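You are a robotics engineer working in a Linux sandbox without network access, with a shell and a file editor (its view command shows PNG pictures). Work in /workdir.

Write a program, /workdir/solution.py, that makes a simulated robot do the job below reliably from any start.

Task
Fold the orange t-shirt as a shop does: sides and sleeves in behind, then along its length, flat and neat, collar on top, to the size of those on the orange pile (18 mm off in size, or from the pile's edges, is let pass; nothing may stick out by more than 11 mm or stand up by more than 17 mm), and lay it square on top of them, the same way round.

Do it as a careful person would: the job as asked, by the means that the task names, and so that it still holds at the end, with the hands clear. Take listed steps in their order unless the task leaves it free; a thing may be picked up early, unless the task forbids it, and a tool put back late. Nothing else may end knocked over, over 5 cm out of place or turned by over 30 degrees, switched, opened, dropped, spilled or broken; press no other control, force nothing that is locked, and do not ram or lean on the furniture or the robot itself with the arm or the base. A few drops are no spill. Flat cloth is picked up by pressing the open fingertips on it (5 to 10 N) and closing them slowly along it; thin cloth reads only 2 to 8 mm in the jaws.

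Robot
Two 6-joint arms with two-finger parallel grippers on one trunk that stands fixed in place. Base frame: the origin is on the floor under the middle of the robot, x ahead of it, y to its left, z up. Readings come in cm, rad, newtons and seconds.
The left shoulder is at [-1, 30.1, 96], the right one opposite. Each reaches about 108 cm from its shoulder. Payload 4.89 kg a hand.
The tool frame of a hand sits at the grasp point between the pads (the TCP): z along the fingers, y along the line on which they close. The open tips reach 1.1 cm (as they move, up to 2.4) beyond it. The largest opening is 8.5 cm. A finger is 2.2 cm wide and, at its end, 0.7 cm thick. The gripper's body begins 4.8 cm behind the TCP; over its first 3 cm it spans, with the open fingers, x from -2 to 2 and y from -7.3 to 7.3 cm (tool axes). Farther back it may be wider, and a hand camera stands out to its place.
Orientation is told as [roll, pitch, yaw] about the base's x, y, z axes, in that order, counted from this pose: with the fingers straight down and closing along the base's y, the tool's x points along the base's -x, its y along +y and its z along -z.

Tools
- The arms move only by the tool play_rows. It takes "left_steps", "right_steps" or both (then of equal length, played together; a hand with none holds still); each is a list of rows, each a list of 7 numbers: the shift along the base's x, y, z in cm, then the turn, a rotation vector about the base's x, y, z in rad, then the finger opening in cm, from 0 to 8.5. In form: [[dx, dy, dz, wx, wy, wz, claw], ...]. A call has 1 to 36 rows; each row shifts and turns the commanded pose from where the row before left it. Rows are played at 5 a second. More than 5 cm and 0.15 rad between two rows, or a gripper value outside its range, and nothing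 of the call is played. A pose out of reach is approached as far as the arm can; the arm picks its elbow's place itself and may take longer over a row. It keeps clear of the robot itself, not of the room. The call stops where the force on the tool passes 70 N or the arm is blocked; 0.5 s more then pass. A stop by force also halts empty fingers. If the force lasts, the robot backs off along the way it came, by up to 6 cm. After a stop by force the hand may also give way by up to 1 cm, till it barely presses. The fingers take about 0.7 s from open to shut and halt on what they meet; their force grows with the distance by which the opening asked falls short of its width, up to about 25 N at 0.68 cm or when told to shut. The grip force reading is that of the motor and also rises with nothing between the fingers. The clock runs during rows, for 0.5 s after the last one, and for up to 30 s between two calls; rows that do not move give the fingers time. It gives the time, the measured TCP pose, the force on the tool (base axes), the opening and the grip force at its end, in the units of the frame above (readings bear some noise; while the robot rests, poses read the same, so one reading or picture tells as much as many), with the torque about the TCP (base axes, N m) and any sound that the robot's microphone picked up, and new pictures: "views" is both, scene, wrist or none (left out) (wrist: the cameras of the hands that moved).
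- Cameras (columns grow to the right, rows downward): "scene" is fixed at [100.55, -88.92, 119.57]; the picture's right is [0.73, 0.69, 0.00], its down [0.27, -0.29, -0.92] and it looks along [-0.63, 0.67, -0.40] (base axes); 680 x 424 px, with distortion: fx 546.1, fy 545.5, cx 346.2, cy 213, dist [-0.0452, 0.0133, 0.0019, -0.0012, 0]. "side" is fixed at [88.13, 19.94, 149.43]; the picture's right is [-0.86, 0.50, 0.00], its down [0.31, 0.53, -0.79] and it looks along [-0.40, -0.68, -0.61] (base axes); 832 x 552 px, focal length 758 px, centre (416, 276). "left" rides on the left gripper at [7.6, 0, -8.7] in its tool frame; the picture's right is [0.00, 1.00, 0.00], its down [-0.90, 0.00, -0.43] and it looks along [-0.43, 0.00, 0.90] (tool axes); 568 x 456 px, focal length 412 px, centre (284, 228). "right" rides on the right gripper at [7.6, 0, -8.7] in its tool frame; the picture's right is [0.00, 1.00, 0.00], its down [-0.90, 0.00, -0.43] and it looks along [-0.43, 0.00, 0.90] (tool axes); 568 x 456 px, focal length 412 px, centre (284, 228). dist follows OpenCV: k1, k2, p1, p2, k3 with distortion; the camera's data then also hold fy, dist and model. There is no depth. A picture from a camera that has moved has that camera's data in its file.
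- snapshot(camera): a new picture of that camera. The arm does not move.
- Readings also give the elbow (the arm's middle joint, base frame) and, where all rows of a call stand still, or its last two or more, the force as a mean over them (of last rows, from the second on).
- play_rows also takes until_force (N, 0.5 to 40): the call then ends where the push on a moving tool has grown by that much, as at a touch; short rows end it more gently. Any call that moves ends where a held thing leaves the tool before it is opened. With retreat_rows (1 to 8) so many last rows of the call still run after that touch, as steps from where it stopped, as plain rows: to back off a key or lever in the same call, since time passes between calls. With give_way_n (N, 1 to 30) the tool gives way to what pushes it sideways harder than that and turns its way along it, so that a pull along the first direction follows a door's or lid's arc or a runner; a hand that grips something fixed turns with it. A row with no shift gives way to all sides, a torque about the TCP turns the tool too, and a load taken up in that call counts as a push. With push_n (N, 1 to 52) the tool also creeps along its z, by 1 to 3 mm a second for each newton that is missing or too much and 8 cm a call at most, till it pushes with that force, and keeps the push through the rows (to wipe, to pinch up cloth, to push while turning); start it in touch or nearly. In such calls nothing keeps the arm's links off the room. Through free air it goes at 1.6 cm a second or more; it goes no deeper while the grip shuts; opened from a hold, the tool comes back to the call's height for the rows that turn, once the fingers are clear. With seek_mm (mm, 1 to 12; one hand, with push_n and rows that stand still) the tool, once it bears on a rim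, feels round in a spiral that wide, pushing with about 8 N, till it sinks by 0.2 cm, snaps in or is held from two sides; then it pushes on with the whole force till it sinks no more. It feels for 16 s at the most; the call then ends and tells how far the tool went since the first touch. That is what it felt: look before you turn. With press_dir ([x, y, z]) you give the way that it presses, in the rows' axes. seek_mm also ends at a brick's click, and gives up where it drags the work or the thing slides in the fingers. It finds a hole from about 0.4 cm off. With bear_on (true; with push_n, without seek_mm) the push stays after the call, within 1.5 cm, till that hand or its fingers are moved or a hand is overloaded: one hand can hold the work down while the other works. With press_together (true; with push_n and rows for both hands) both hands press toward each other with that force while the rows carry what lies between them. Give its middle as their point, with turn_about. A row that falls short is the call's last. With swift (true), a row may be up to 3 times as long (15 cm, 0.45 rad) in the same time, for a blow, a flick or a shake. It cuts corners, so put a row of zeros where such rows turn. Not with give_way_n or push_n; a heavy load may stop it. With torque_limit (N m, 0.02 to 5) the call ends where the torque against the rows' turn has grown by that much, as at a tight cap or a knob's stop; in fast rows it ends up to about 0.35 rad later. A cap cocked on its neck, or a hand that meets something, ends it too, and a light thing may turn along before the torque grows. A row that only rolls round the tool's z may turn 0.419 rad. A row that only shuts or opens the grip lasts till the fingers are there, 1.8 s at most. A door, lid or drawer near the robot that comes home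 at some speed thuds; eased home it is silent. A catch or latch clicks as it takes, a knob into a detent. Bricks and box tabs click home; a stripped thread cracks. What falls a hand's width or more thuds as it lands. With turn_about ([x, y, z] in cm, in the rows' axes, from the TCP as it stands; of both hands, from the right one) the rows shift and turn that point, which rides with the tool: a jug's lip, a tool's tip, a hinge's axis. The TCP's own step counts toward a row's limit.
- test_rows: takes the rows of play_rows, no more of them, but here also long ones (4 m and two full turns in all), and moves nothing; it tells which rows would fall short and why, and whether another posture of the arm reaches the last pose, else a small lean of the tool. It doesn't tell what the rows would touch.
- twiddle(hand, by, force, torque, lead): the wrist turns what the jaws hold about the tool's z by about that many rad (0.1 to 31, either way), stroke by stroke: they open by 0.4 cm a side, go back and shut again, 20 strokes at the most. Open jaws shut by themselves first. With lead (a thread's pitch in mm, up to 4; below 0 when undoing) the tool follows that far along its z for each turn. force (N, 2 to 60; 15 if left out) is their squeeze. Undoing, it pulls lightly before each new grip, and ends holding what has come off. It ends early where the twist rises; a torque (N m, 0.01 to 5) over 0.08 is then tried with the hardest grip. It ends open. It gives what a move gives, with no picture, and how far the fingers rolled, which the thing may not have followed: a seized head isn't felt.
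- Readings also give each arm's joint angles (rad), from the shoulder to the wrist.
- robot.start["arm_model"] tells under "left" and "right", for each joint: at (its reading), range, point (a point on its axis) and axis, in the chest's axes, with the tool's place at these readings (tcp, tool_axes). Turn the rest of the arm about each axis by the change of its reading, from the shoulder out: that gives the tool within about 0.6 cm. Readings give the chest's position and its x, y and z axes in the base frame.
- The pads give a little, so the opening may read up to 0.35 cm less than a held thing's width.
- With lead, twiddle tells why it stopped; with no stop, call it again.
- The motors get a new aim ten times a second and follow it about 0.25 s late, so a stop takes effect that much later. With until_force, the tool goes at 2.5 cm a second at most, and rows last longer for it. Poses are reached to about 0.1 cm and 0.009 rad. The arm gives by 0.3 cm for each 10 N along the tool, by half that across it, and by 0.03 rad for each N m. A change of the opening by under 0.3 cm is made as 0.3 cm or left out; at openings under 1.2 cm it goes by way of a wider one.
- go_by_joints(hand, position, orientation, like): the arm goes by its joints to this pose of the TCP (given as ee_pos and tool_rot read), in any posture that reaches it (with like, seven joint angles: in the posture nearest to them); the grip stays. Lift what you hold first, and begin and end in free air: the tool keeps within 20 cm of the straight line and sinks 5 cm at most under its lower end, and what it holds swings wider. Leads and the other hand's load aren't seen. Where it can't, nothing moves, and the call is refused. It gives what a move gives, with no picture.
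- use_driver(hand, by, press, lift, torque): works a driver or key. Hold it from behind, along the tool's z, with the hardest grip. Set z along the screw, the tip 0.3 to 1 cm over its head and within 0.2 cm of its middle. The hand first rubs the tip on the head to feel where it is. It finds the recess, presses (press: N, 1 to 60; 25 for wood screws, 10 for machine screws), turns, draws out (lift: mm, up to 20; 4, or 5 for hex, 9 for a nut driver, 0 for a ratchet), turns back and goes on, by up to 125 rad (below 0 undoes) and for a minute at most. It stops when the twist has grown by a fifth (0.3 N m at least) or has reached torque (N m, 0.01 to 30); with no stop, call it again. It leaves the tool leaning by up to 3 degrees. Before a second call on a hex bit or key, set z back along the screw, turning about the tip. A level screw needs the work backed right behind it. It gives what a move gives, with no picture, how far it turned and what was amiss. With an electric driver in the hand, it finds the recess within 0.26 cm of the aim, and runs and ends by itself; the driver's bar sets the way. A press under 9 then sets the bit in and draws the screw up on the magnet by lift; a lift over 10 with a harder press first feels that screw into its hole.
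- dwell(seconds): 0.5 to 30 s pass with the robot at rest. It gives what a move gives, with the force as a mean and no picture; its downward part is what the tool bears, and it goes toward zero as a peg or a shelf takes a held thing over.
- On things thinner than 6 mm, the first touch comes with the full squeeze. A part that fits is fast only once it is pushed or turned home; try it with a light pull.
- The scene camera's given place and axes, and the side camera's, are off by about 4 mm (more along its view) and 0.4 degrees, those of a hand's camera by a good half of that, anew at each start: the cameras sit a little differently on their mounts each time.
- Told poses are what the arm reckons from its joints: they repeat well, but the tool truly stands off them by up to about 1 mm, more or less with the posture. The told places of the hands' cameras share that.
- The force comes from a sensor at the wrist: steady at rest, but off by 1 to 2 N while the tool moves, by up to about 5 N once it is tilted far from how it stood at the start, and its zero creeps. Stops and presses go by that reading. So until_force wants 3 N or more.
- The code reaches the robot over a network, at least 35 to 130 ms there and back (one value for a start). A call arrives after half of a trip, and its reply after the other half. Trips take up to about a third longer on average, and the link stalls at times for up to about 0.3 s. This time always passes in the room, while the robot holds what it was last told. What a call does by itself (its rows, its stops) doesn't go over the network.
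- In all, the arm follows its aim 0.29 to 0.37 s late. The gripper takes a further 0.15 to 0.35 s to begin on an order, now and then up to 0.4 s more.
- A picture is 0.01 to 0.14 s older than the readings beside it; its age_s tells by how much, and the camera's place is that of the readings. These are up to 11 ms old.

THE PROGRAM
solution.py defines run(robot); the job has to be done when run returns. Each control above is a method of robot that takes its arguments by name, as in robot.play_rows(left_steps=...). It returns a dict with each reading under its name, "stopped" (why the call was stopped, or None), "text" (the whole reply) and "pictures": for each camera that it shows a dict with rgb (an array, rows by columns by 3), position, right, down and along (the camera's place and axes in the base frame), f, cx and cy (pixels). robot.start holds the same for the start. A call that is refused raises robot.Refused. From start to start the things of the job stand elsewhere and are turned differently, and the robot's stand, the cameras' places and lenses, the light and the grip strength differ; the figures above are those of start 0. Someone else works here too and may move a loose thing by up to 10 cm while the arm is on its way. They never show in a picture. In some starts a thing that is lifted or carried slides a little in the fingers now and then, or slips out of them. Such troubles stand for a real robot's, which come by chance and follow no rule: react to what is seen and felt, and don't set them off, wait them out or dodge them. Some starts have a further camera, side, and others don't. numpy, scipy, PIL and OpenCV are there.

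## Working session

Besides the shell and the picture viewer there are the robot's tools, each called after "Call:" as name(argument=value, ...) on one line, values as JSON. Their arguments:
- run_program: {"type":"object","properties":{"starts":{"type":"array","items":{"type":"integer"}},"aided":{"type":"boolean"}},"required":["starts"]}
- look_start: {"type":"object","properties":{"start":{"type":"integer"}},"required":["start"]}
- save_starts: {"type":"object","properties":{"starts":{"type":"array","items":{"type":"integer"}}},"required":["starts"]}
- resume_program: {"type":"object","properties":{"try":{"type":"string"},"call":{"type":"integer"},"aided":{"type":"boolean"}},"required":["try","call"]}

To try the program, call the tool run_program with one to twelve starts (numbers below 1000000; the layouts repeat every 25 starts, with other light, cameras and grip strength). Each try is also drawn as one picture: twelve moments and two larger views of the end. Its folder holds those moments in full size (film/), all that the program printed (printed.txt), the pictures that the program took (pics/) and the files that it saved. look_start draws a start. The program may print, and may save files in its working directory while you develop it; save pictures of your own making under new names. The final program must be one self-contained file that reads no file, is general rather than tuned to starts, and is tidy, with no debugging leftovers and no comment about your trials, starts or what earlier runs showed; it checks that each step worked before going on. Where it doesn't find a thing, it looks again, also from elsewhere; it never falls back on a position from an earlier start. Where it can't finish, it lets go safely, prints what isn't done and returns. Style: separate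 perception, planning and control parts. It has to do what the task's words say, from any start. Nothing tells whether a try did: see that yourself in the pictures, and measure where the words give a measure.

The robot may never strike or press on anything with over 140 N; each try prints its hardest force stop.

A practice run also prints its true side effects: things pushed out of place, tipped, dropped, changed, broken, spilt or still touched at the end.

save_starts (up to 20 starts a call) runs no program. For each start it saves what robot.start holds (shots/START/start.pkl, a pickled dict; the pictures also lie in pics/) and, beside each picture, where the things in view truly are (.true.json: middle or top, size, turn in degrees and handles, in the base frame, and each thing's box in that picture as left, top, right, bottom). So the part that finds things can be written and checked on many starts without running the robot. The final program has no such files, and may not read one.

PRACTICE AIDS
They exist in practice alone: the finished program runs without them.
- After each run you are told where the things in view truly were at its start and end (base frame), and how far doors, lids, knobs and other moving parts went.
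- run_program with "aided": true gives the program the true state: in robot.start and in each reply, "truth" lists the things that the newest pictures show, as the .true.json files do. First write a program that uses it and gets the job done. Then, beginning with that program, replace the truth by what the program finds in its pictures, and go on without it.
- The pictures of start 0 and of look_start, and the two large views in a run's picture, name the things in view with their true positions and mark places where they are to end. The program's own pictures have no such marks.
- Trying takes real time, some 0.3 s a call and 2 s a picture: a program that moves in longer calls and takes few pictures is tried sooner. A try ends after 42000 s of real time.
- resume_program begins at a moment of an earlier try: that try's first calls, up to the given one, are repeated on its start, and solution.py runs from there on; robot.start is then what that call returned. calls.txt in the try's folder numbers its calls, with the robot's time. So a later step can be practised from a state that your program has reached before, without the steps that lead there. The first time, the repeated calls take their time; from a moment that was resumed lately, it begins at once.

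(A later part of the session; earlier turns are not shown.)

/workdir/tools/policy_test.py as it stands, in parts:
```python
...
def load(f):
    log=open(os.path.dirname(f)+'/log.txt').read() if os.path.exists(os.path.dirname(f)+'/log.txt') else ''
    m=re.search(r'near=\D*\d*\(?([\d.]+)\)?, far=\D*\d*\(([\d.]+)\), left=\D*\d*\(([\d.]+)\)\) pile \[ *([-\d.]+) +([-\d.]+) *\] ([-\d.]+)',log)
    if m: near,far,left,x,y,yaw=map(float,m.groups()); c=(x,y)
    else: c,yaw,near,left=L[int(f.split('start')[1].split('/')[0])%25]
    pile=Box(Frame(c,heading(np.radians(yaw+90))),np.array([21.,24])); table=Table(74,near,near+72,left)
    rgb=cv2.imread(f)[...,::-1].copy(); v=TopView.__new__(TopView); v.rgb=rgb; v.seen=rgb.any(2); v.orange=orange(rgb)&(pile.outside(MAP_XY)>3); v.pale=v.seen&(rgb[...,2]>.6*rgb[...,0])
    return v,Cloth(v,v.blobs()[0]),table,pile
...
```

```bash
cd /workdir && for s in 42 28 33; do echo "=== $s"; awk '/LOCATE/{n++} n>=2' runs/011_start$s/log.txt | grep -v snap | cut -c1-300; done
```

```text
=== 42
  LOCATE [79.6 -5.8] 114.6 match 0.944
    side 1 [10.4, 10.6, 10.6, 10.4, 10.3, 10.2, 10.2, 10.2, 10.1, 10.0, 9.9]
    side -1 [-10.1, -10.4, -10.3, -10.3, -10.3, -10.6, -10.4, -10.0, -9.7, -10.0, -10.1]
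    end 1 [46.2, 47.3, 47.7, 46.8, 46.8, 47.3, 46.7]
    end -1 [0.0, 0.3, 0.2, 0.0, -0.2, -0.7, -0.7]
FOLD {'left': (array([85.7,  0. ]), array([68. , 38.7])), 'right': (array([71.5, -7.5]), array([53. , 32.9]))}
#134 [1563s] t=289.7 n=25   L[86.4,-1.7,76.9] [0.04,0.03,-2.71] F[-0.5,0.1,1.2] o3.89 g0.0 R[72.3,-9.2,76.9] [0.0,0.0,0.43] F[-0.1,0.2,0.5] o3.92 g0.0
#135 [1573s] t=290.9 n=3 {'push_n': 6.0}  L[86.4,-1.7,76.8] [0.04,0.04,-2.71] F[-0.7,-0.1,4.3] o3.89 g0.3 R[72.4,-9.2,76.6] [0.0,0.0,0.43] F[-1.1,-0.2,5.8] o3.96 g0.8
#136 [1585s] t=292.2 n=3   L[85.6,0.0,76.9] [0.04,0.03,-2.71] F[-0.6,-0.6,3.4] o0.16 g29.2 R[71.6,-7.5,76.8] [0.01,-0.0,0.43] F[0.4,-1.5,4.4] o0.43 g28.6
#137 [1615s] t=295.2 n=20   L[74.4,24.7,92.7] [-0.0,-0.0,-2.72] F[-0.4,0.1,0.4] o0.16 g29.3 R[60.7,15.9,93.5] [-0.0,0.0,0.43] F[-0.4,0.0,0.0] o0.43 g29.1 right hand out of reach, approached as far as the arm can: row 12 (row 12: the arm would meet the other arm; short by 2.4 cm and 0.0 rad)
#138 [1626s] t=296.5 n=9   L[72.4,29.0,88.4] [-0.0,-0.0,-2.71] F[-0.8,0.0,0.5] o0.16 g28.7 R[58.4,21.0,89.1] [-0.0,0.0,0.43] F[-0.4,0.2,0.0] o0.43 g28.7 right hand out of reach, approached as far as the arm can: row 3 (row 3: the arm would meet the other arm; short by 0.4 cm and 0.0 rad)
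#139 [1635s] t=297.4 n=7   L[72.0,29.8,87.5] [-0.0,-0.0,-2.71] F[-0.2,0.3,0.5] o0.16 g29.3 R[58.3,21.0,89.0] [-0.0,0.0,0.43] F[-0.1,-0.2,-0.2] o0.43 g28.5 right hand out of reach, approached as far as the arm can: row 1 (row 1: the arm would meet the other arm; short by 1.3 cm and 0.0 rad)
#140 [1645s] t=298.5 n=2   R[58.4,21.1,86.4] [-0.0,0.0,0.43] F[-0.2,0.4,0.5] o0.43 g28.8
#141 [1658s] t=301.6 n=9   L[72.1,29.8,96.6] [-0.0,-0.0,-2.71] F[-0.2,-0.1,-0.2] o4.99 g0.0 R[58.4,21.1,95.5] [-0.0,0.0,0.43] F[-0.4,0.1,-0.5] o5.04 g0.0
=== 28
  LOCATE [76.9 -7.9] 119.7 match 0.925
    side 1 [10.5, 10.7, 10.8, 10.7, 10.7, 10.6, 10.5, 10.5, 10.7, 10.6, 10.8]
    side -1 [-12.5, -12.0, -11.0, -10.4, -9.9, -9.7, -10.0, -10.5, -11.2, -11.8, -11.8]
    end 1 [46.9, 46.3, 46.1, 46.6, 47.6, 46.5, 45.5]
    end -1 [0.2, 0.1, 0.2, 0.0, -0.1, -0.2, -0.1]
FOLD {'left': (array([84.4, -0.5]), array([63.4, 36.2])), 'right': (array([68.6, -9.9]), array([47.3, 27.3]))}
#148 [1966s] t=347.6 n=24   L[85.2,-2.3,76.9] [0.04,0.02,-2.62] F[0.2,-0.4,0.5] o3.93 g0.1 R[69.6,-11.7,77.0] [-0.0,0.0,0.52] F[-1.1,0.0,0.3] o3.89 g0.3
#149 [1973s] t=349.0 n=3 {'push_n': 6.0}  L[85.2,-2.3,76.7] [0.04,0.03,-2.62] F[-0.2,-0.4,6.5] o3.96 g1.2 R[69.5,-11.7,76.5] [0.0,0.0,0.52] F[-0.9,-0.5,4.8] o3.89 g1.1
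#150 [1984s] t=350.5 n=4   L[84.3,-0.6,76.9] [0.04,0.03,-2.62] F[0.3,-2.0,5.5] o0.33 g31.7 R[68.6,-10.1,76.6] [0.0,-0.0,0.52] F[0.4,-1.8,4.5] o0.2 g32.1
#151 [2013s] t=354.9 n=20   L[64.0,35.2,82.7] [-0.0,-0.0,-2.63] F[0.6,-0.6,-0.1] o0.26 g31.5 R[48.2,25.8,84.1] [-0.0,0.0,0.52] F[-0.3,-0.7,-0.1] o0.2 g31.4 right hand out of reach, approached as far as the arm can: row 18 (row 18: the arm would meet the other arm; short by 1.4 cm and 0.0 rad)
#152 [2022s] t=356.0 n=3   L[63.6,35.9,79.6] [0.0,-0.0,-2.62] F[0.8,-0.4,0.0] o0.26 g32.1 R[47.8,26.6,81.4] [-0.0,0.0,0.52] F[-1.0,-0.6,0.0] o0.2 g32.0 right hand out of reach, approached as far as the arm can: row 2 (row 2: the arm would meet the other arm; short by 1.6 cm and 0.0 rad)
#153 [2032s] t=357.3 n=2   L[63.4,36.2,78.6] [0.0,-0.0,-2.63] F[0.2,-0.2,1.0] o0.26 g31.6 R[47.5,26.9,80.1] [-0.0,0.0,0.52] F[-0.2,-0.1,0.2] o0.2 g31.7 right hand out of reach, approached as far as the arm can: row 2 (row 2: the arm would meet the other arm; short by 1.5 cm and 0.0 rad)
#154 [2049s] t=359.9 n=9   L[62.4,37.8,80.7] [0.0,-0.0,-2.63] F[-0.4,0.3,-0.3] o3.2 g0.0 R[46.9,27.9,81.1] [-0.0,0.0,0.52] F[-0.6,-0.6,-0.1] o3.2 g0.0 right hand out of reach, approached as far as the arm can: row 7 (row 7: the arm would meet the other arm; short by 1.0 cm and 0.0 rad)
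#155 [2058s] t=365.4 n=24   L[57.5,37.3,124.2] [-0.0,0.43,0.0] F[-0.4,-1.6,-0.2] o8.51 g0.1 R[49.2,7.5,122.7] [0.0,0.29,-0.0] F[-0.7,-0.7,-0.2] o8.48 g0.1
#158 [2059s] t=366.9 n=3   L[57.0,37.5,124.3] [0.0,0.17,0.0] F[0.3,-0.5,0.2] o8.51 g0.0 R[52.8,7.4,123.6] [-0.0,0.1,-0.0] F[-0.8,-0.4,0.2] o8.48 g0.1
  truth 13 fold {'own_corners': [[57.7, 36.4, 75.0], [44.5, 27.6, 75.2], [58.6, 24.9, 75.7], [53.9, 23.3, 74.6]], 'neck': [55.9, 33.1, 74.2], 'top_z': 78.9, 'lies_open': 0.29}
  LOOK 13 fold flat 0.514 creased 0.647 area 509 face_up None 
  BOX [59.5 23.8] 117.7 [23.  24.2]
    side 1 [10.5, 10.7, 10.9, 11.1, 11.4, 11.5, 11.6, 11.8, 12.2, 12.1, 11.6]
    side -1 [-10.0, -10.7, -10.7, -10.9, -11.2, -11.4, -11.7, -11.8, -11.8, -11.8, -11.6]
    end 1 [12.1, 12.0, 10.3, 10.2, 10.8, 10.6, 10.7]
    end -1 [-10.6, -10.5, -11.0, -11.4, -11.9, -12.1, -12.2]
MOVE turnover end [ 65.1 -38.1] drag [ 0.99 -0.14] cost 0.0
#161 [2063s] t=372.5 n=24   L[62.1,37.7,88.3] [0.0,-0.0,-2.66] F[0.1,-0.2,0.5] o4.52 g0.1 R[47.2,27.8,91.6] [0.0,0.0,0.48] F[-0.4,-0.4,-0.1] o4.49 g0.0 right hand out of reach, approached as far as the arm can: row 21 (row 21: the arm would meet the other arm; short by 3.3 cm and 0.0 rad)
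#162 [2064s] t=373.7 n=5   L[62.1,37.7,84.2] [0.0,-0.0,-2.66] F[-0.1,-1.2,-0.3] o4.52 g0.0 R[47.2,28.0,88.5] [0.0,0.0,0.48] F[-0.6,-0.4,-0.1] o4.49 g0.0 right hand out of reach, approached as far as the arm can: row 2 (row 2: the arm would meet the other arm; short by 2.2 cm and 0.0 rad)
#163 [2064s] t=374.6 n=4   L[62.1,37.8,83.0] [0.0,-0.0,-2.66] F[0.6,0.0,0.1] o4.52 g0.1 R[47.2,27.9,87.9] [0.0,0.0,0.48] F[-0.5,-0.7,0.5] o4.49 g0.0 right hand out of reach, approached as far as the arm can: row 1 (row 1: the arm would meet the other arm; short by 1.3 cm and 0.0 rad)
=== 33
  LOCATE [75.4 -2.6] 129.5 match 0.94
    side 1 [10.4, 10.5, 10.5, 10.5, 10.5, 10.4, 10.3, 10.1, 10.3, 10.3, 10.1]
    side -1 [-10.9, -10.9, -10.4, -10.3, -10.4, -10.4, -10.2, -10.2, -10.2, -10.3, -10.5]
    end 1 [47.0, 48.4, 47.2, 47.2, 48.0, 48.3, 46.6]
    end -1 [-0.2, -0.4, -0.0, -0.0, 0.1, 0.2, 0.2]
FOLD {'left': (array([80.6,  4.7]), array([51.6, 39.9])), 'right': (array([67.4, -5.5]), array([39.1, 28.9]))}
#143 [1891s] t=331.7 n=23   L[82.0,3.2,76.9] [-0.0,-0.0,-2.45] F[0.0,0.5,0.3] o3.86 g0.2 R[68.5,-6.9,76.9] [-0.0,-0.0,0.69] F[-0.1,0.3,0.6] o3.86 g0.0
#144 [1900s] t=333.1 n=3 {'push_n': 6.0}  L[82.0,3.2,76.6] [-0.0,0.0,-2.45] F[0.1,0.2,5.5] o3.94 g0.7 R[68.5,-6.9,76.7] [0.0,-0.0,0.69] F[-1.2,-1.0,6.3] o3.94 g1.0
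#145 [1916s] t=334.7 n=4   L[80.8,4.7,76.8] [0.01,0.0,-2.45] F[1.2,-1.5,5.7] o0.35 g34.8 R[67.4,-5.5,76.8] [0.0,-0.01,0.69] F[1.0,-1.1,6.0] o0.35 g34.2
#146 [1954s] t=339.3 n=21   L[52.3,39.1,82.8] [-0.01,0.0,-2.45] F[0.2,0.0,0.4] o0.35 g34.6 R[39.7,28.0,83.1] [-0.0,0.0,0.69] F[0.3,0.3,0.3] o0.35 g34.5 right hand out of reach, approached as far as the arm can: row 19 (row 19: the arm would meet the other arm; short by 0.4 cm and 0.0 rad)
#147 [1963s] t=340.5 n=3   L[51.8,39.6,79.6] [0.0,0.0,-2.45] F[0.5,-0.2,0.0] o0.35 g34.9 R[39.6,28.3,81.3] [-0.0,0.0,0.69] F[0.1,0.4,-0.1] o0.35 g34.2 right hand out of reach, approached as far as the arm can: row 2 (row 2: the arm would meet the other arm; short by 1.5 cm and 0.0 rad)
#148 [1974s] t=341.7 n=2   L[51.6,39.9,78.6] [0.0,0.0,-2.45] F[0.0,-0.4,0.1] o0.35 g34.9 R[39.3,28.7,79.7] [-0.0,0.0,0.69] F[0.2,0.4,0.2] o0.35 g34.6 right hand out of reach, approached as far as the arm can: row 2 (row 2: the arm would meet the other arm; short by 1.2 cm and 0.0 rad)
#149 [1991s] t=344.3 n=9   L[50.6,41.0,79.2] [0.0,0.0,-2.45] F[0.3,0.0,0.1] o3.16 g0.1 R[38.6,29.5,80.2] [-0.0,0.0,0.7] F[-0.1,0.3,0.2] o3.16 g0.1 right hand out of reach, approached as far as the arm can: row 6 (row 6: the arm would meet the other arm; short by 0.3 cm and 0.0 rad)
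#150 [2006s] t=349.7 n=23   L[51.2,39.5,124.2] [0.0,0.43,0.0] F[0.2,0.5,0.6] o8.5 g0.2 R[44.8,9.4,123.1] [0.0,0.32,-0.0] F[-0.8,0.9,-0.6] o8.5 g0.1
#153 [2007s] t=351.4 n=3   L[50.6,39.5,124.3] [0.0,0.17,0.0] F[0.6,0.0,-0.3] o8.5 g0.0 R[49.6,9.5,124.1] [0.0,0.16,-0.0] F[-0.6,0.6,0.3] o8.5 g0.1
  truth 13 fold {'own_corners': [[45.0, 40.0, 74.2], [38.8, 31.9, 76.1], [53.1, 25.1, 75.6], [49.2, 22.1, 74.8]], 'neck': [46.6, 33.9, 74.2], 'top_z': 78.1, 'lies_open': 0.29}
  LOOK 13 fold flat 0.493 creased 0.635 area 484 face_up None 
  BOX [50.5 27.8] 131.1 [20.9 26. ]
    side 1 [10.2, 10.3, 10.3, 10.4, 10.4, 10.5, 10.6, 10.6, 10.9, 9.4, 7.6]
    side -1 [-10.2, -10.1, -10.3, -10.4, -10.4, -10.5, -10.6, -10.7, -10.4, -10.5, -9.6]
    end 1 [11.5, 12.8, 10.5, 10.1, 9.4, 11.5, 8.6]
    end -1 [-12.7, -12.9, -12.4, -12.4, -13.0, -12.8, -12.7]
#156 [2010s] t=354.2 n=6   L[44.0,58.8,118.4] [-0.01,-0.0,-0.0] F[0.6,-0.3,-0.2] o8.5 g0.0
#157 [2014s] t=357.8 n=14   R[44.4,34.8,77.4] [-0.0,0.0,0.72] F[-0.2,0.1,-0.2] o4.52 g0.0
#158 [2022s] t=359.2 n=3 {'push_n': 6.0}  R[44.4,34.8,76.7] [-0.0,0.0,0.72] F[0.1,0.6,0.7] o4.52 g0.2
#159 [2032s] t=360.6 n=3 {'push_n': 6.0}  R[44.4,34.8,76.6] [-0.01,0.0,0.72] F[-0.6,-0.2,5.5] o4.56 g0.2
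#160 [2045s] t=362.2 n=4   R[45.9,33.1,76.8] [0.0,0.0,0.72] F[-1.2,1.3,7.0] o0.23 g34.6
#161 [2079s] t=367.9 n=24   R[26.5,-20.7,102.1] [0.0,0.0,1.57] F[-0.3,0.4,-0.5] o0.23 g34.8
#163 [2107s] t=371.6 n=14   R[48.4,-20.4,82.7] [-0.0,-0.0,1.58] F[-0.9,0.4,0.0] o0.23 g34.5
#164 [2119s] t=374.8 n=9   R[50.3,-20.5,91.9] [-0.01,-0.0,1.58] F[-0.8,0.1,-0.4] o4.13 g0.0
#165 [2120s] t=376.0 n=2   L[44.1,58.8,118.4] [0.0,0.0,0.0] F[-0.2,-0.4,0.0] o8.5 g0.1
#166 [2121s] t=379.6 n=14   R[40.2,-20.4,116.3] [0.0,0.33,-0.0] F[-1.1,1.0,-0.6] o8.5 g0.0
  truth 14 placed {'own_corners': [[35.8, -10.3, 79.2], [38.1, -27.1, 78.3], [35.2, -5.4, 75.8], [30.2, -4.8, 74.9]], 'neck': [36.6, 5.1, 74.2], 'top_z': 83.8, 'lies_open': 0.37}
  BOX [ 41.5 -20.5] -0.0 [20.5 23.5]
    side 1 [25.5, 24.5, 23.8, 23.2, 23.8, 24.2, 23.2, 22.2, 9.8, 9.8, 8.2]
    side -1 [-8.2, -8.5, -9.0, -9.5, -9.5, -9.8, -9.8, -9.8, -9.8, -9.8, -8.5]
    end 1 [9.5, 10.0, 10.2, 10.5, 10.8, 11.0, 9.2]
    end -1 [-8.0, -11.2, -11.5, -13.8, -14.5, -14.8, -15.5]
```

```bash
cd /workdir && cat tools/zoom.py tools/layouts.py; ls runs/011_start28 runs/011_start33; python3 - <<'E'
import pickle,pprint
s=pickle.load(open('shots/0/start.pkl','rb'))
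pprint.pprint(s['arm_model'])
print([k for k in s])
E
```

```text
import sys,glob; sys.path.insert(0,'tools')
from vz import *
# zoom.py cols size half_cm files...
cols,size,half=int(sys.argv[1]),int(sys.argv[2]),int(float(sys.argv[3])*4); ims=[]
for f in sys.argv[4:]:
    if not os.path.exists(f): continue
    im=np.pad(cv2.imread(f)[...,::-1],((200,200),(200,200),(0,0)))
    r,g=im[...,0].astype(int),im[...,1].astype(int); m=(r-g>0.25*(r+g))&(r>40)
    n,lab,st,ce=cv2.connectedComponentsWithStats(cv2.morphologyEx(m.astype(np.uint8),cv2.MORPH_CLOSE,np.ones((5,5)))); ok=[i for i in range(1,n) if st[i,4]>2500]
    if not ok: continue
    i=min(ok,key=lambda i:ce[i,0]); cx,cy=st[i,0]+st[i,2]//2,st[i,1]+st[i,3]//2
    c=cv2.resize(im[cy-half:cy+half,cx-half:cx+half],(size,size),interpolation=cv2.INTER_CUBIC if size>2*half else cv2.INTER_AREA)
    ims.append(label(c,f.split('/')[-2].split('start')[1]+' '+os.path.basename(f)[3:-4]))
save('view/m.jpg',tile(ims,cols))
import json,glob,pickle,numpy as np,sys,cv2
sys.path.insert(0,'tools'); from vz import *
out={}
for s in range(25):
    seen={}
    for f in glob.glob(f'shots/{s}/**/*.true.json',recursive=True):
        t=json.load(open(f)); t=t if isinstance(t,list) else t.get('things',t)
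        for o in t: seen[o['name']+str(round(o.get('centre',[0,0,0])[2]))]=o
    if s==1:
        for o in seen.values(): print({k:v for k,v in o.items() if k!='box'})
    P=[o for n,o in seen.items() if 'folded' in n and 'orange' in n]; H=[o for n,o in seen.items() if n.startswith('orange t')]
    print(s,'heap',H[0]['centre'][:2],'pile',[(o['centre'],[v for k,v in o.items() if 'yaw' in k or 'turn' in k]) for o in P])
runs/011_start28:
calls.txt
film
film.png
log.txt
pics
printed.txt
raw01_survey.png
raw02_string.png
raw03_string.png
raw04_ends.png
raw05_string.png
raw06_ends.png
raw07_side.png
raw08_cuffs.png
raw09_hem.png
raw10_hem.png
raw11_crease.png
raw12_fold.png
raw13_fold.png
solution.py
top01_survey.png
top02_string.png
top03_string.png
top04_ends.png
top05_string.png
top06_ends.png
top07_side.png
top08_cuffs.png
top09_hem.png
top10_hem.png
top11_crease.png
top12_fold.png
top13_fold.png

runs/011_start33:
calls.txt
film
film.png
log.txt
pics
printed.txt
raw01_survey.png
raw02_string.png
raw03_ends.png
raw04_hem.png
raw05_side.png
raw06_side.png
raw07_side.png
raw08_side.png
raw09_cuffs.png
raw10_hem.png
raw11_crease.png
raw12_fold.png
raw13_fold.png
raw14_placed.png
solution.py
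top01_survey.png
top02_string.png
top03_ends.png
top04_hem.png
top05_side.png
top06_side.png
top07_side.png
top08_side.png
top09_cuffs.png
top10_hem.png
top11_crease.png
top12_fold.png
top13_fold.png
top14_placed.png
{'left': {'at': [0.53494, 0.41818, 0.0, 1.30149, 1.7195, 1.5708, 0.53547],
          'axis': [[0.0, 0.0, -1.0],
                   [0.5098, 0.8603, 0.0],
                   [0.0, 0.0, 0.0],
                   [0.5098, 0.8603, 0.0],
                   [-0.5098, -0.8603, 0.0],
                   [0.8603, -0.5098, 0.0],
                   [0.0, 0.0, 1.0]],
          'point': [[6.0, 42.0, 0.0],
                    [-1.04, 30.13, 0.0],
                    [-1.04, 30.13, 0.0],
                    [20.49, 32.6, 38.84],
                    [53.84, 12.83, 33.03],
                    [47.36, 1.91, 33.03],
                    [55.97, -3.19, 23.03]],
          'range': [[-2.96706, 2.96706],
                    [-1.65806, 1.95477],
                    [0.0, 0.0],
                    [0.03491, 2.86234],
                    [-1.15192, 4.76475],
                    [-2.96706, 2.96706],
                    [-3.05433, 3.05433]],
          'slides': [False, False, False, False, False, False, False],
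          'tcp': [55.97, -3.19, 8.83],
          'tool_axes': [[-1.0, -0.0005, 0.0],
                        [-0.0005, 1.0, 0.0],
                        [0.0, 0.0, -1.0]]},
 'right': {'at': [-0.747, -0.45675, 0.0, 2.06525, 1.60815, 1.56992, -0.74944],
           'axis': [[0.0, 0.0, 1.0],
                    [0.6794, 0.7337, 0.0],
                    [0.0, 0.0, 0.0],
                    [0.6794, 0.7337, 0.0],
                    [-0.6794, -0.7337, 0.0],
                    [-0.7337, 0.6794, 0.0005],
                    [0.0002, 0.0009, -1.0]],
           'point': [[6.0, -42.0, 0.0],
                     [15.38, -31.87, 0.0],
                     [15.38, -31.87, 0.0],
                     [-7.27, -28.75, 38.14],
                     [21.47, -55.37, 36.66],
                     [30.1, -46.05, 36.66],
                     [37.44, -52.83, 26.66]],
           'range': [[-2.96706, 2.96706],
                     [-1.65806, 1.95477],
                     [0.0, 0.0],
                     [0.03491, 2.86234],
                     [-1.15192, 4.76475],
                     [-2.96706, 2.96706],
                     [-3.05433, 3.05433]],
           'slides': [False, False, False, False, False, False, False],
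           'tcp': [37.44, -52.82, 12.45],
           'tool_axes': [[-1.0, -0.0024, -0.0002],
                         [-0.0024, 1.0, 0.0009],
                         [0.0002, 0.0009, -1.0]]}}
['stopped', 'text', 'clock', 'left_ee_pos', 'left_tool_rot', 'left_contact_force', 'left_torque', 'left_opening', 'left_grip_force', 'left_joint angles', 'left_elbow', 'right_ee_pos', 'right_tool_rot', 'right_contact_force', 'right_torque', 'right_opening', 'right_grip_force', 'right_joint angles', 'right_elbow', 'chest position', 'chest axes', 'pictures', 'arm_model']
```

```bash
cd /workdir && python3 tools/zoom.py 3 520 32 runs/011_start26/raw08_crease.png runs/011_start26/raw09_fold.png runs/011_start50/raw07_fold.png runs/011_start28/raw12_fold.png runs/011_start28/raw13_fold.png runs/011_start33/raw13_fold.png; ls runs/011_start33/film runs/011_start33/pics | tail -40
```

```text
134_right.json
134_right.png
145_left.json
145_left.png
146_right.json
146_right.png
148_left.json
148_left.png
149_right.json
149_right.png
159_left.json
159_left.png
160_right.json
160_right.png
162_left.json
162_left.png
163_right.json
163_right.png
171_left.json
171_left.png
172_right.json
172_right.png
175_left.json
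175_left.png
176_right.json
176_right.png
186_left.json
186_left.png
187_right.json
187_right.png
189_left.json
189_left.png
190_right.json
190_right.png
198_scene.json
198_scene.png
203_right.json
203_right.png
204_scene.json
204_scene.png
```

View /workdir/view/m.jpg

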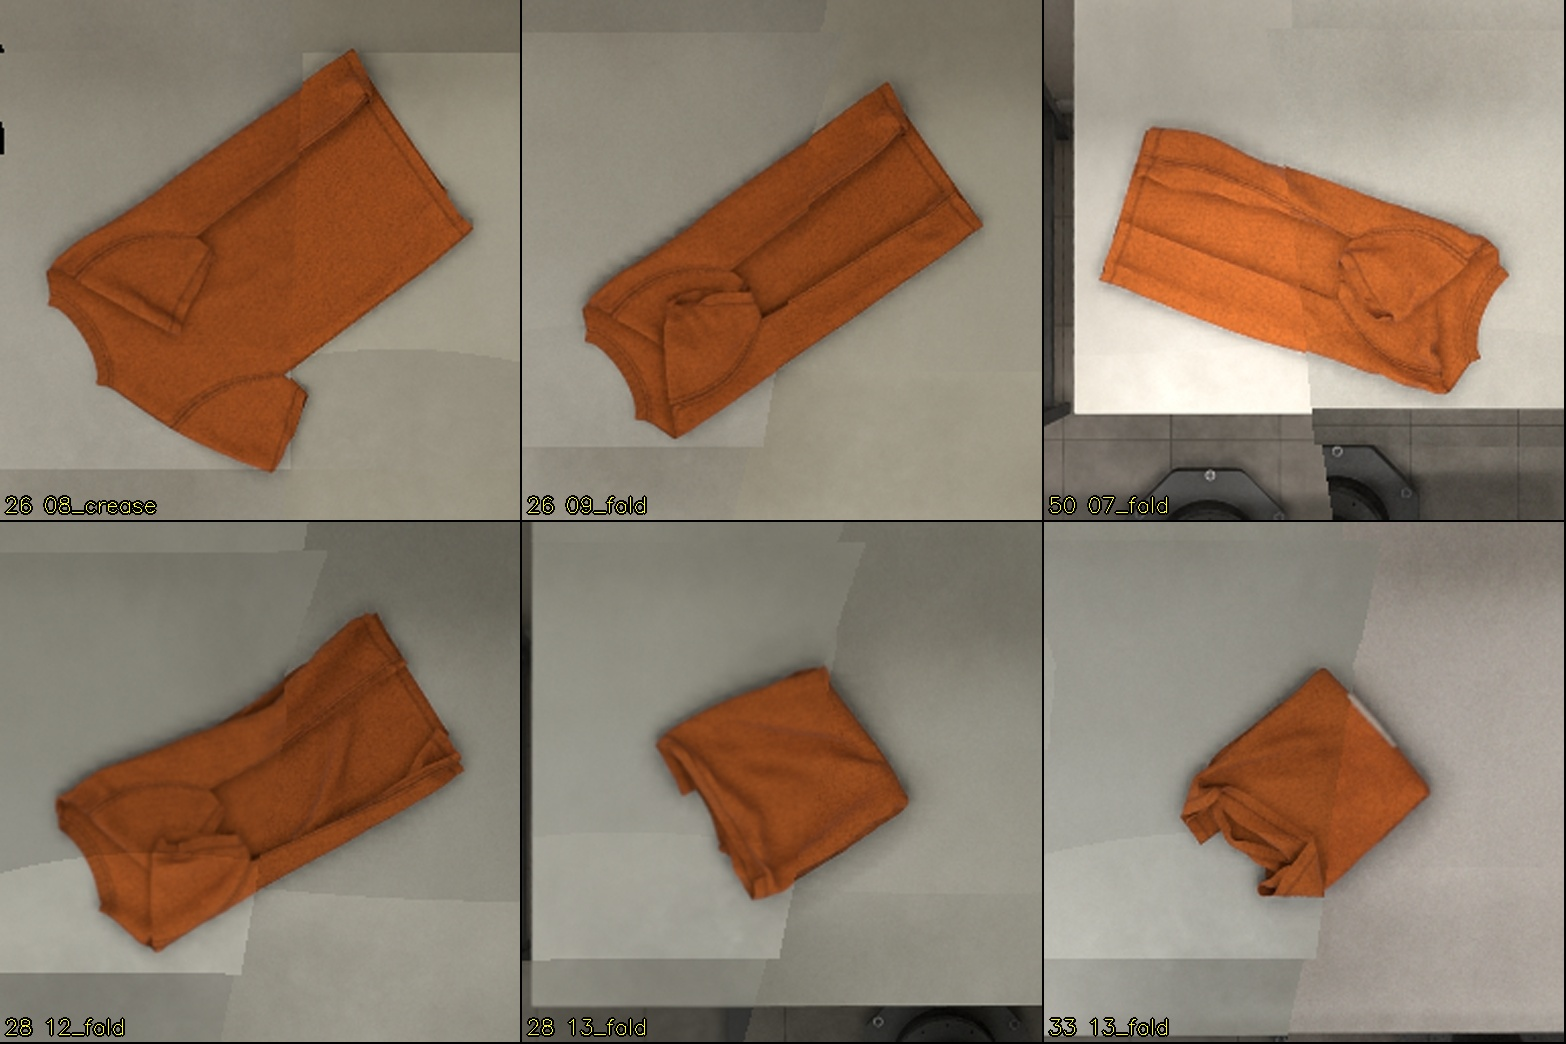

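View /workdir/runs/011_start33/film.png

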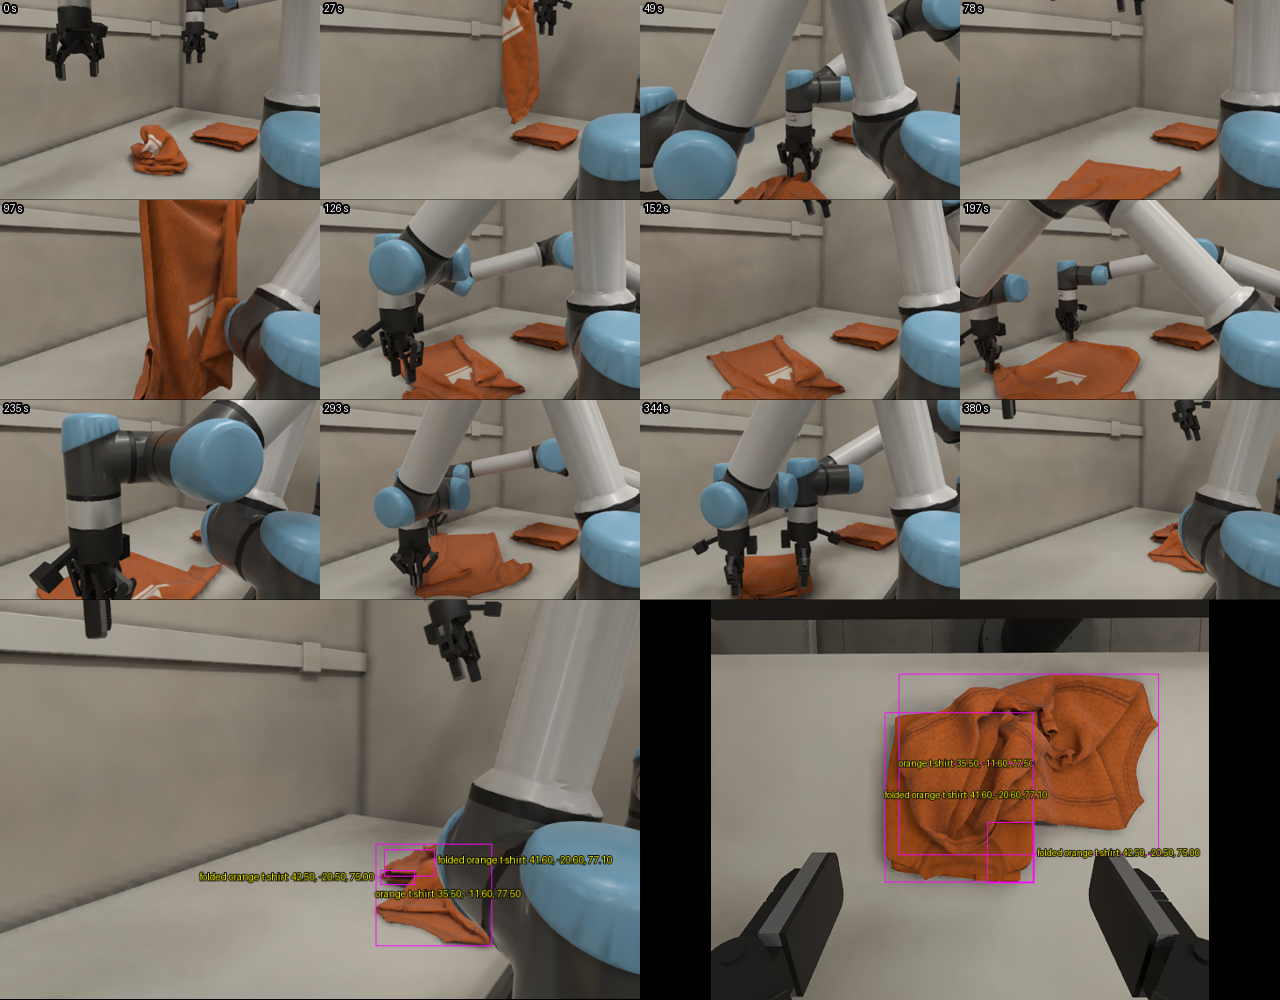

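```bash
cd /workdir && ls runs && sed -n 1,200p dev/e6.py && sed -n 1,200p dev/e7.py | cut -c1-220
```

```text
000_startM
002_start1
004_start3
005_start0
005_start1
005_start12
005_start17
005_start2
005_start21
005_start25
005_start4
005_start5
005_start6
005_start7
005_start8
006_start0
006_start1
006_start17
006_start3
006_start4
006_start8
007_start1
008_start1
009_start4
010_start0
010_start1
010_start17
010_start3
010_start4
010_start8
011_start26
011_start28
011_start29
011_start33
011_start42
011_start50

def run(robot):
    a = Arms(robot)
    a.go({'left': (np.array([60, 30, 105.]), attitude()), 'right': (np.array([55, -30, 105.]), attitude())})
    out = open('out.txt', 'w')
    def rows(h, poses):
        ps = [(a.position(h), a.turn(h))] + poses
        return [[*map(float, q - p), *map(float, (B * A.inv()).as_rotvec()), 3.0] for (p, A), (q, B) in zip(ps, ps[1:])]
    first = True
    for z in (77, 125):
      for yaw in (0, -1.57, 1.57):
        for lean in (-.5, 0, .5):
            for y in (10, 25, 40, 55):
                r = robot.test_rows(left_steps=rows('left', [(np.array([x, y, z], float), attitude(yaw, lean)) for x in range(56, 18, -2)]))
                if first: print({k: v for k, v in r.items() if k != 'text'}); first = False
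                print('near', z, yaw, lean, y, '|', r['text'].replace('\n', ' / '), file=out)
    for y in (0, 15, 30):
        for ang in (0, 45, 70, 90, -45, -70, -90):
            d = heading(np.radians(90 - ang))
            c = np.array([62, y])
            L = [(at_height(c + d * g / 2, 77), attitude(-1.57 - np.radians(ang) if ang < 20 else -1.57)) for g in range(44, 6, -2)]
            R = [(at_height(c - d * g / 2, 77), attitude(1.57 - np.radians(ang) if ang > -20 else 1.57)) for g in range(44, 6, -2)]
            r = robot.test_rows(left_steps=rows('left', L), right_steps=rows('right', R))
            print('pair', y, ang, '|', r['text'].replace('\n', ' / '), file=out)


def transfer(j, up, flip, edge):
    """up: from the fold edge to the open end. edge: 'fold', 'open', 'side', 'low'."""
    a, hd, pile, note = j.arms, j.hands, j.pile, SPY.note
    f = Frame(j.cloth.middle, up); c = j.cloth
    v0, v1 = c.extent(f, 1, -1, 0, 7), c.extent(f, 1, 1, 0, 7); u0, u1 = c.extent(f, 0, -1, 0, 7), c.extent(f, 0, 1, 0, 7)
    note('package', round(u1 - u0, 1), round(v1 - v0, 1))
    f = Frame(f.world(((u0 + u1) / 2, (v0 + v1) / 2)), up); size = np.array([u1 - u0, v1 - v0])
    turn = wrap(angle_of(pile.frame.up) - angle_of(up))
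    n = np.array({'fold': (0, -1), 'open': (0, 1), 'side': (1 if flip else -1, 0), 'low': (-1, 0)}[edge], float)
    nw = f.direction(n); D = np.abs(n) @ size
    if flip and edge in ('fold', 'open'):
        turn = wrap(turn + np.pi); drag = pile.frame.direction(n)
    elif flip:
        drag = -pile.frame.direction(n)
    else:
        drag = pile.frame.direction(n)
    e = f.world(n * size / 2)
    if edge == 'open': e = f.world((0, c.extent(f, 1, 1, 0)))
    g = edge_grasp(e, -nw, normal_of(nw), 1.7, opening=5.2, thickness=1.0)
    end = pile.frame.origin + drag * (D / 2 - 1.7)
    hd.make_way('left')
    yaw = choose_yaws({'right': g}, {'right': (end, turn)})['right']
    hd.pinch({'right': g}, TABLE_Z, {'right': yaw})
    a.picture('right')
    top = TABLE_Z + PILE_HEIGHT
    H = D + 1
    R = [(at_height(g.xy - nw * 2, TABLE_Z + 5), yaw, NO_TILT), (at_height(g.xy - nw * D * .5, TABLE_Z + D * .7), yaw, NO_TILT),
         (at_height(g.xy - nw * D * .6, top + H + 2), yaw, NO_TILT)]
    a.travel({'right': R}, 16)
    SPY.snapshot(camera='scene')
    a.travel({'right': [(at_height(end - drag * (D - 1), top + H + 2), yaw + turn, NO_TILT)]}, 18)
    SPY.snapshot(camera='scene')
    if 'side' in SPY.start['pictures']: SPY.snapshot(camera='side')
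    a.travel({'right': [(at_height(end - drag * (D - 2), top + H - 2.5), yaw + turn, NO_TILT), (at_height(end - drag * 2.5, top + 3.5), yaw + turn, NO_TILT),
                        (at_height(end, top + 1.5), yaw + turn, NO_TILT)]}, 13)
    a.picture('right')
    hd.release(['right'], 1.5 * drag, 4.5)
    v, m = j.view_pile(PILE_HEIGHT + 1)
    SPY.show(v, 'placed', lines=[pile.frame.world(np.array([(1, 1), (1, -1), (-1, -1), (-1, 1), (1, 1)]) * pile.size / 2)])
    SPY.snapshot(camera='scene')


def run(robot):
    j = Job(spy(robot)); note = SPY.note
    j.survey()
    note('table', j.table, 'pile', j.pile.frame.origin, np.degrees(angle_of(j.pile.frame.up)) - 90, j.pile.size)
    k = min(((distance(j.pile.frame.origin, p), v) for p, v in (((59, -34.4), 0), ((49.4, -38.6), 1), ((57.2, -37), 2), ((64.8, -41.2), 3), ((41.6, -20.6), 4), ((76, -80), 5))))[1]
    collar_over, edge = [(False, 'fold'), (False, 'open'), (True, 'fold'), (True, 'side'), (False, 'side'), (False, 'fold')][k]
    note('variant', collar_over, edge)
    try:
        frame = j.unfold()
        signs = sorted((1, -1), key=lambda s: -s * frame.side[0])
        for sign in signs:
            j.fold_side(frame, sign, sign * 10.0)
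            note('edge', sign, [round(float(j.cloth.extent(frame, 0, sign, v)), 1) for v in range(3, 45, 4)])
        j.fold_length(frame, collar_over)
        transfer(j, -frame.up if collar_over else frame.up, not collar_over, edge)
    except Mishap as m:
        print('gave up', m); j.hands.put_down()
```

```bash
cd /workdir && for d in runs/00[5-9]* runs/010*; do echo $d $(ls $d | grep '^top' | sed 's/top//;s/.png//' | tr '\n' ' ') "|" $(tail -c 200 $d/printed.txt | tr '\n' ' '); done
```

```text
runs/005_start0 | one l [52.05, 28.08, 134.98] [-0.001, 0.302, 0.002] F[0.2, -0.4, 0.0] o8.53 g0.1 r [51.93, -44.98, 134.96] [-0.004, 0.3, -0.005] F[0.4, 0.7, -0.1] o8.53 g0.0 [ 3s] snap ('left', 'right') 01:40:18
runs/005_start1 | 8 stop=None l [51.99, 27.99, 134.97] [0.0, 0.297, 0.0] F[-0.2, 0.1, -0.3] o8.51 g0.0 r [52.02, -44.9, 134.97] [0.003, 0.295, 0.0] F[0.2, 0.3, 0.6] o8.51 g0.0 [ 2s] snap ('left', 'right') 01:40:17
runs/005_start12 | red one l [51.81, 27.99, 134.97] [0.003, 0.288, 0.0] F[-0.1, -0.3, 0.6] o8.51 g0.2 r [51.8, -44.57, 135.03] [0.008, 0.285, 0.002] F[0.1, 0.4, 0.5] o8.51 g0.0 [ 3s] snap ('left', 'right') 01:40:29
runs/005_start17 | .7 stop=None l [51.95, 27.98, 134.94] [0.002, 0.297, 0.0] F[-0.7, 0.8, 0.0] o8.5 g0.0 r [51.91, -45.02, 134.95] [0.0, 0.295, 0.0] F[-2.4, 1.3, 1.2] o8.5 g0.0 [ 2s] snap ('left', 'right') 01:40:17
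runs/005_start2 | op=None l [52.03, 28.0, 134.97] [0.002, 0.297, -0.002] F[-0.9, -2.0, 0.4] o8.51 g0.1 r [52.0, -45.0, 135.04] [0.002, 0.297, 0.0] F[0.3, 0.0, -0.4] o8.51 g0.1 [ 2s] snap ('left', 'right') 01:40:28
runs/005_start21 | p=None l [52.0, 28.03, 135.04] [-0.001, 0.293, 0.002] F[-0.7, 0.3, -0.2] o8.5 g0.0 r [52.03, -45.01, 134.98] [-0.002, 0.295, 0.0] F[0.2, -0.5, 0.7] o8.5 g0.0 [ 2s] snap ('left', 'right') 01:40:29
runs/005_start25 | one l [52.0, 27.95, 134.9] [-0.005, 0.297, 0.002] F[-0.4, 0.4, 0.3] o8.52 g0.1 r [51.99, -44.99, 134.94] [-0.004, 0.297, 0.004] F[-0.2, 0.6, -0.9] o8.52 g0.1 [ 3s] snap ('left', 'right') 01:40:18
runs/005_start4 | one l [51.99, 27.97, 135.02] [-0.002, 0.295, 0.0] F[0.2, 0.4, -0.1] o8.51 g0.0 r [52.04, -44.96, 134.93] [-0.004, 0.297, -0.002] F[-0.1, 0.3, 0.5] o8.51 g0.0 [ 2s] snap ('left', 'right') 01:40:27
runs/005_start5 | top=None l [52.07, 28.01, 134.96] [0.0, 0.295, -0.002] F[0.7, -0.1, 0.3] o8.53 g0.2 r [51.97, -44.9, 135.03] [0.002, 0.295, 0.0] F[-1.8, 0.4, 0.1] o8.53 g0.1 [ 2s] snap ('left', 'right') 01:40:28
runs/005_start6 | =None l [51.87, 27.95, 134.93] [0.003, 0.295, -0.003] F[0.0, 0.3, -0.4] o8.53 g0.1 r [51.95, -45.04, 134.94] [0.002, 0.3, 0.002] F[0.7, 0.0, -0.4] o8.53 g0.0 [ 2s] snap ('left', 'right') 01:40:30
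runs/005_start7 | op=None l [52.03, 28.11, 134.96] [0.0, 0.298, -0.005] F[0.5, 0.6, 0.2] o8.51 g0.0 r [52.04, -44.91, 135.02] [0.0, 0.298, -0.002] F[-0.3, 0.0, 0.1] o8.51 g0.1 [ 3s] snap ('left', 'right') 01:40:17
runs/005_start8 | top=None l [51.99, 27.92, 135.0] [0.0, 0.295, -0.002] F[-1.3, -0.4, 0.1] o8.53 g0.1 r [51.9, -45.0, 135.01] [0.003, 0.293, 0.0] F[-0.6, 0.6, -0.5] o8.53 g0.0 [ 3s] snap ('left', 'right') 01:40:18
runs/006_start0 01_survey 02_lay0 03_lay2 04_diag 05_sleeves |
runs/006_start1 01_survey 02_lay0 03_lay2 04_diag 05_sleeves 06_hem |
runs/006_start17 01_survey 02_lay0 03_lay2 04_diag 05_sleeves |
runs/006_start3 01_survey 02_lay0 03_lay2 04_diag 05_sleeves | ~~~~~~~^^ File "solution.py", line 324, in shirt return max((m for m in B if np.linalg.norm(points_of(m).mean(0) - s.pile) > 12), key=np.sum) ValueError: max() iterable argument is empty
runs/006_start4 01_survey 02_lay0 03_lay2 04_diag 05_sleeves 06_hem |
runs/006_start8 01_survey 02_lay0 03_lay2 04_diag |
runs/007_start1 01_start 02_shoulders | ', 'right_contact_force', 'right_torque', 'right_opening', 'right_grip_force', 'right_joint angles', 'right_elbow', 'chest position', 'chest axes', 'taken', 'truth', 'pictures', 'arm_model'] 02:49:06
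runs/008_start1 01_sleeves 02_hem 03_hemfit 04_flat 05_flatfit 06_hemcorner 07_side 08_hemcorner 09_side 10_folded |
runs/009_start4 | lt': 0, 'foot_top_z': [76.1, 78.1]}, {'name': 'folded orange t-shirt', 'centre': [50.7, -37.8, 75.0], 'size': [21.5, 24.4, 2.1], 'yaw': -88.0, 'tilt': 0, 'foot_top_z': [73.8, 76.2]}], 'pictures': {}}
runs/010_start0 01_survey 02_string 03_ends 04_hem 05_side 06_side 07_side | again: a pinch caught nothing gave up a pinch caught nothing
runs/010_start1 01_survey 02_string 03_ends 04_string 05_ends 06_side 07_side 08_side 09_side | gave up the shirt would not lie flat
runs/010_start17 01_survey 02_string 03_string 04_ends 05_side 06_string 07_ends 08_side 09_side | gave up the shirt would not lie flat
runs/010_start3 01_survey 02_string 03_string 04_ends 05_string 06_ends 07_side 08_side 09_cuffs | gave up the shirt would not lie flat
runs/010_start4 01_survey 02_string 03_ends 04_side 05_side 06_side 07_side 08_side 09_side | gave up the shirt would not lie flat
runs/010_start8 01_survey 02_string 03_ends 04_side 05_side 06_side 07_side 08_side 09_side | gave up the shirt would not lie flat
```

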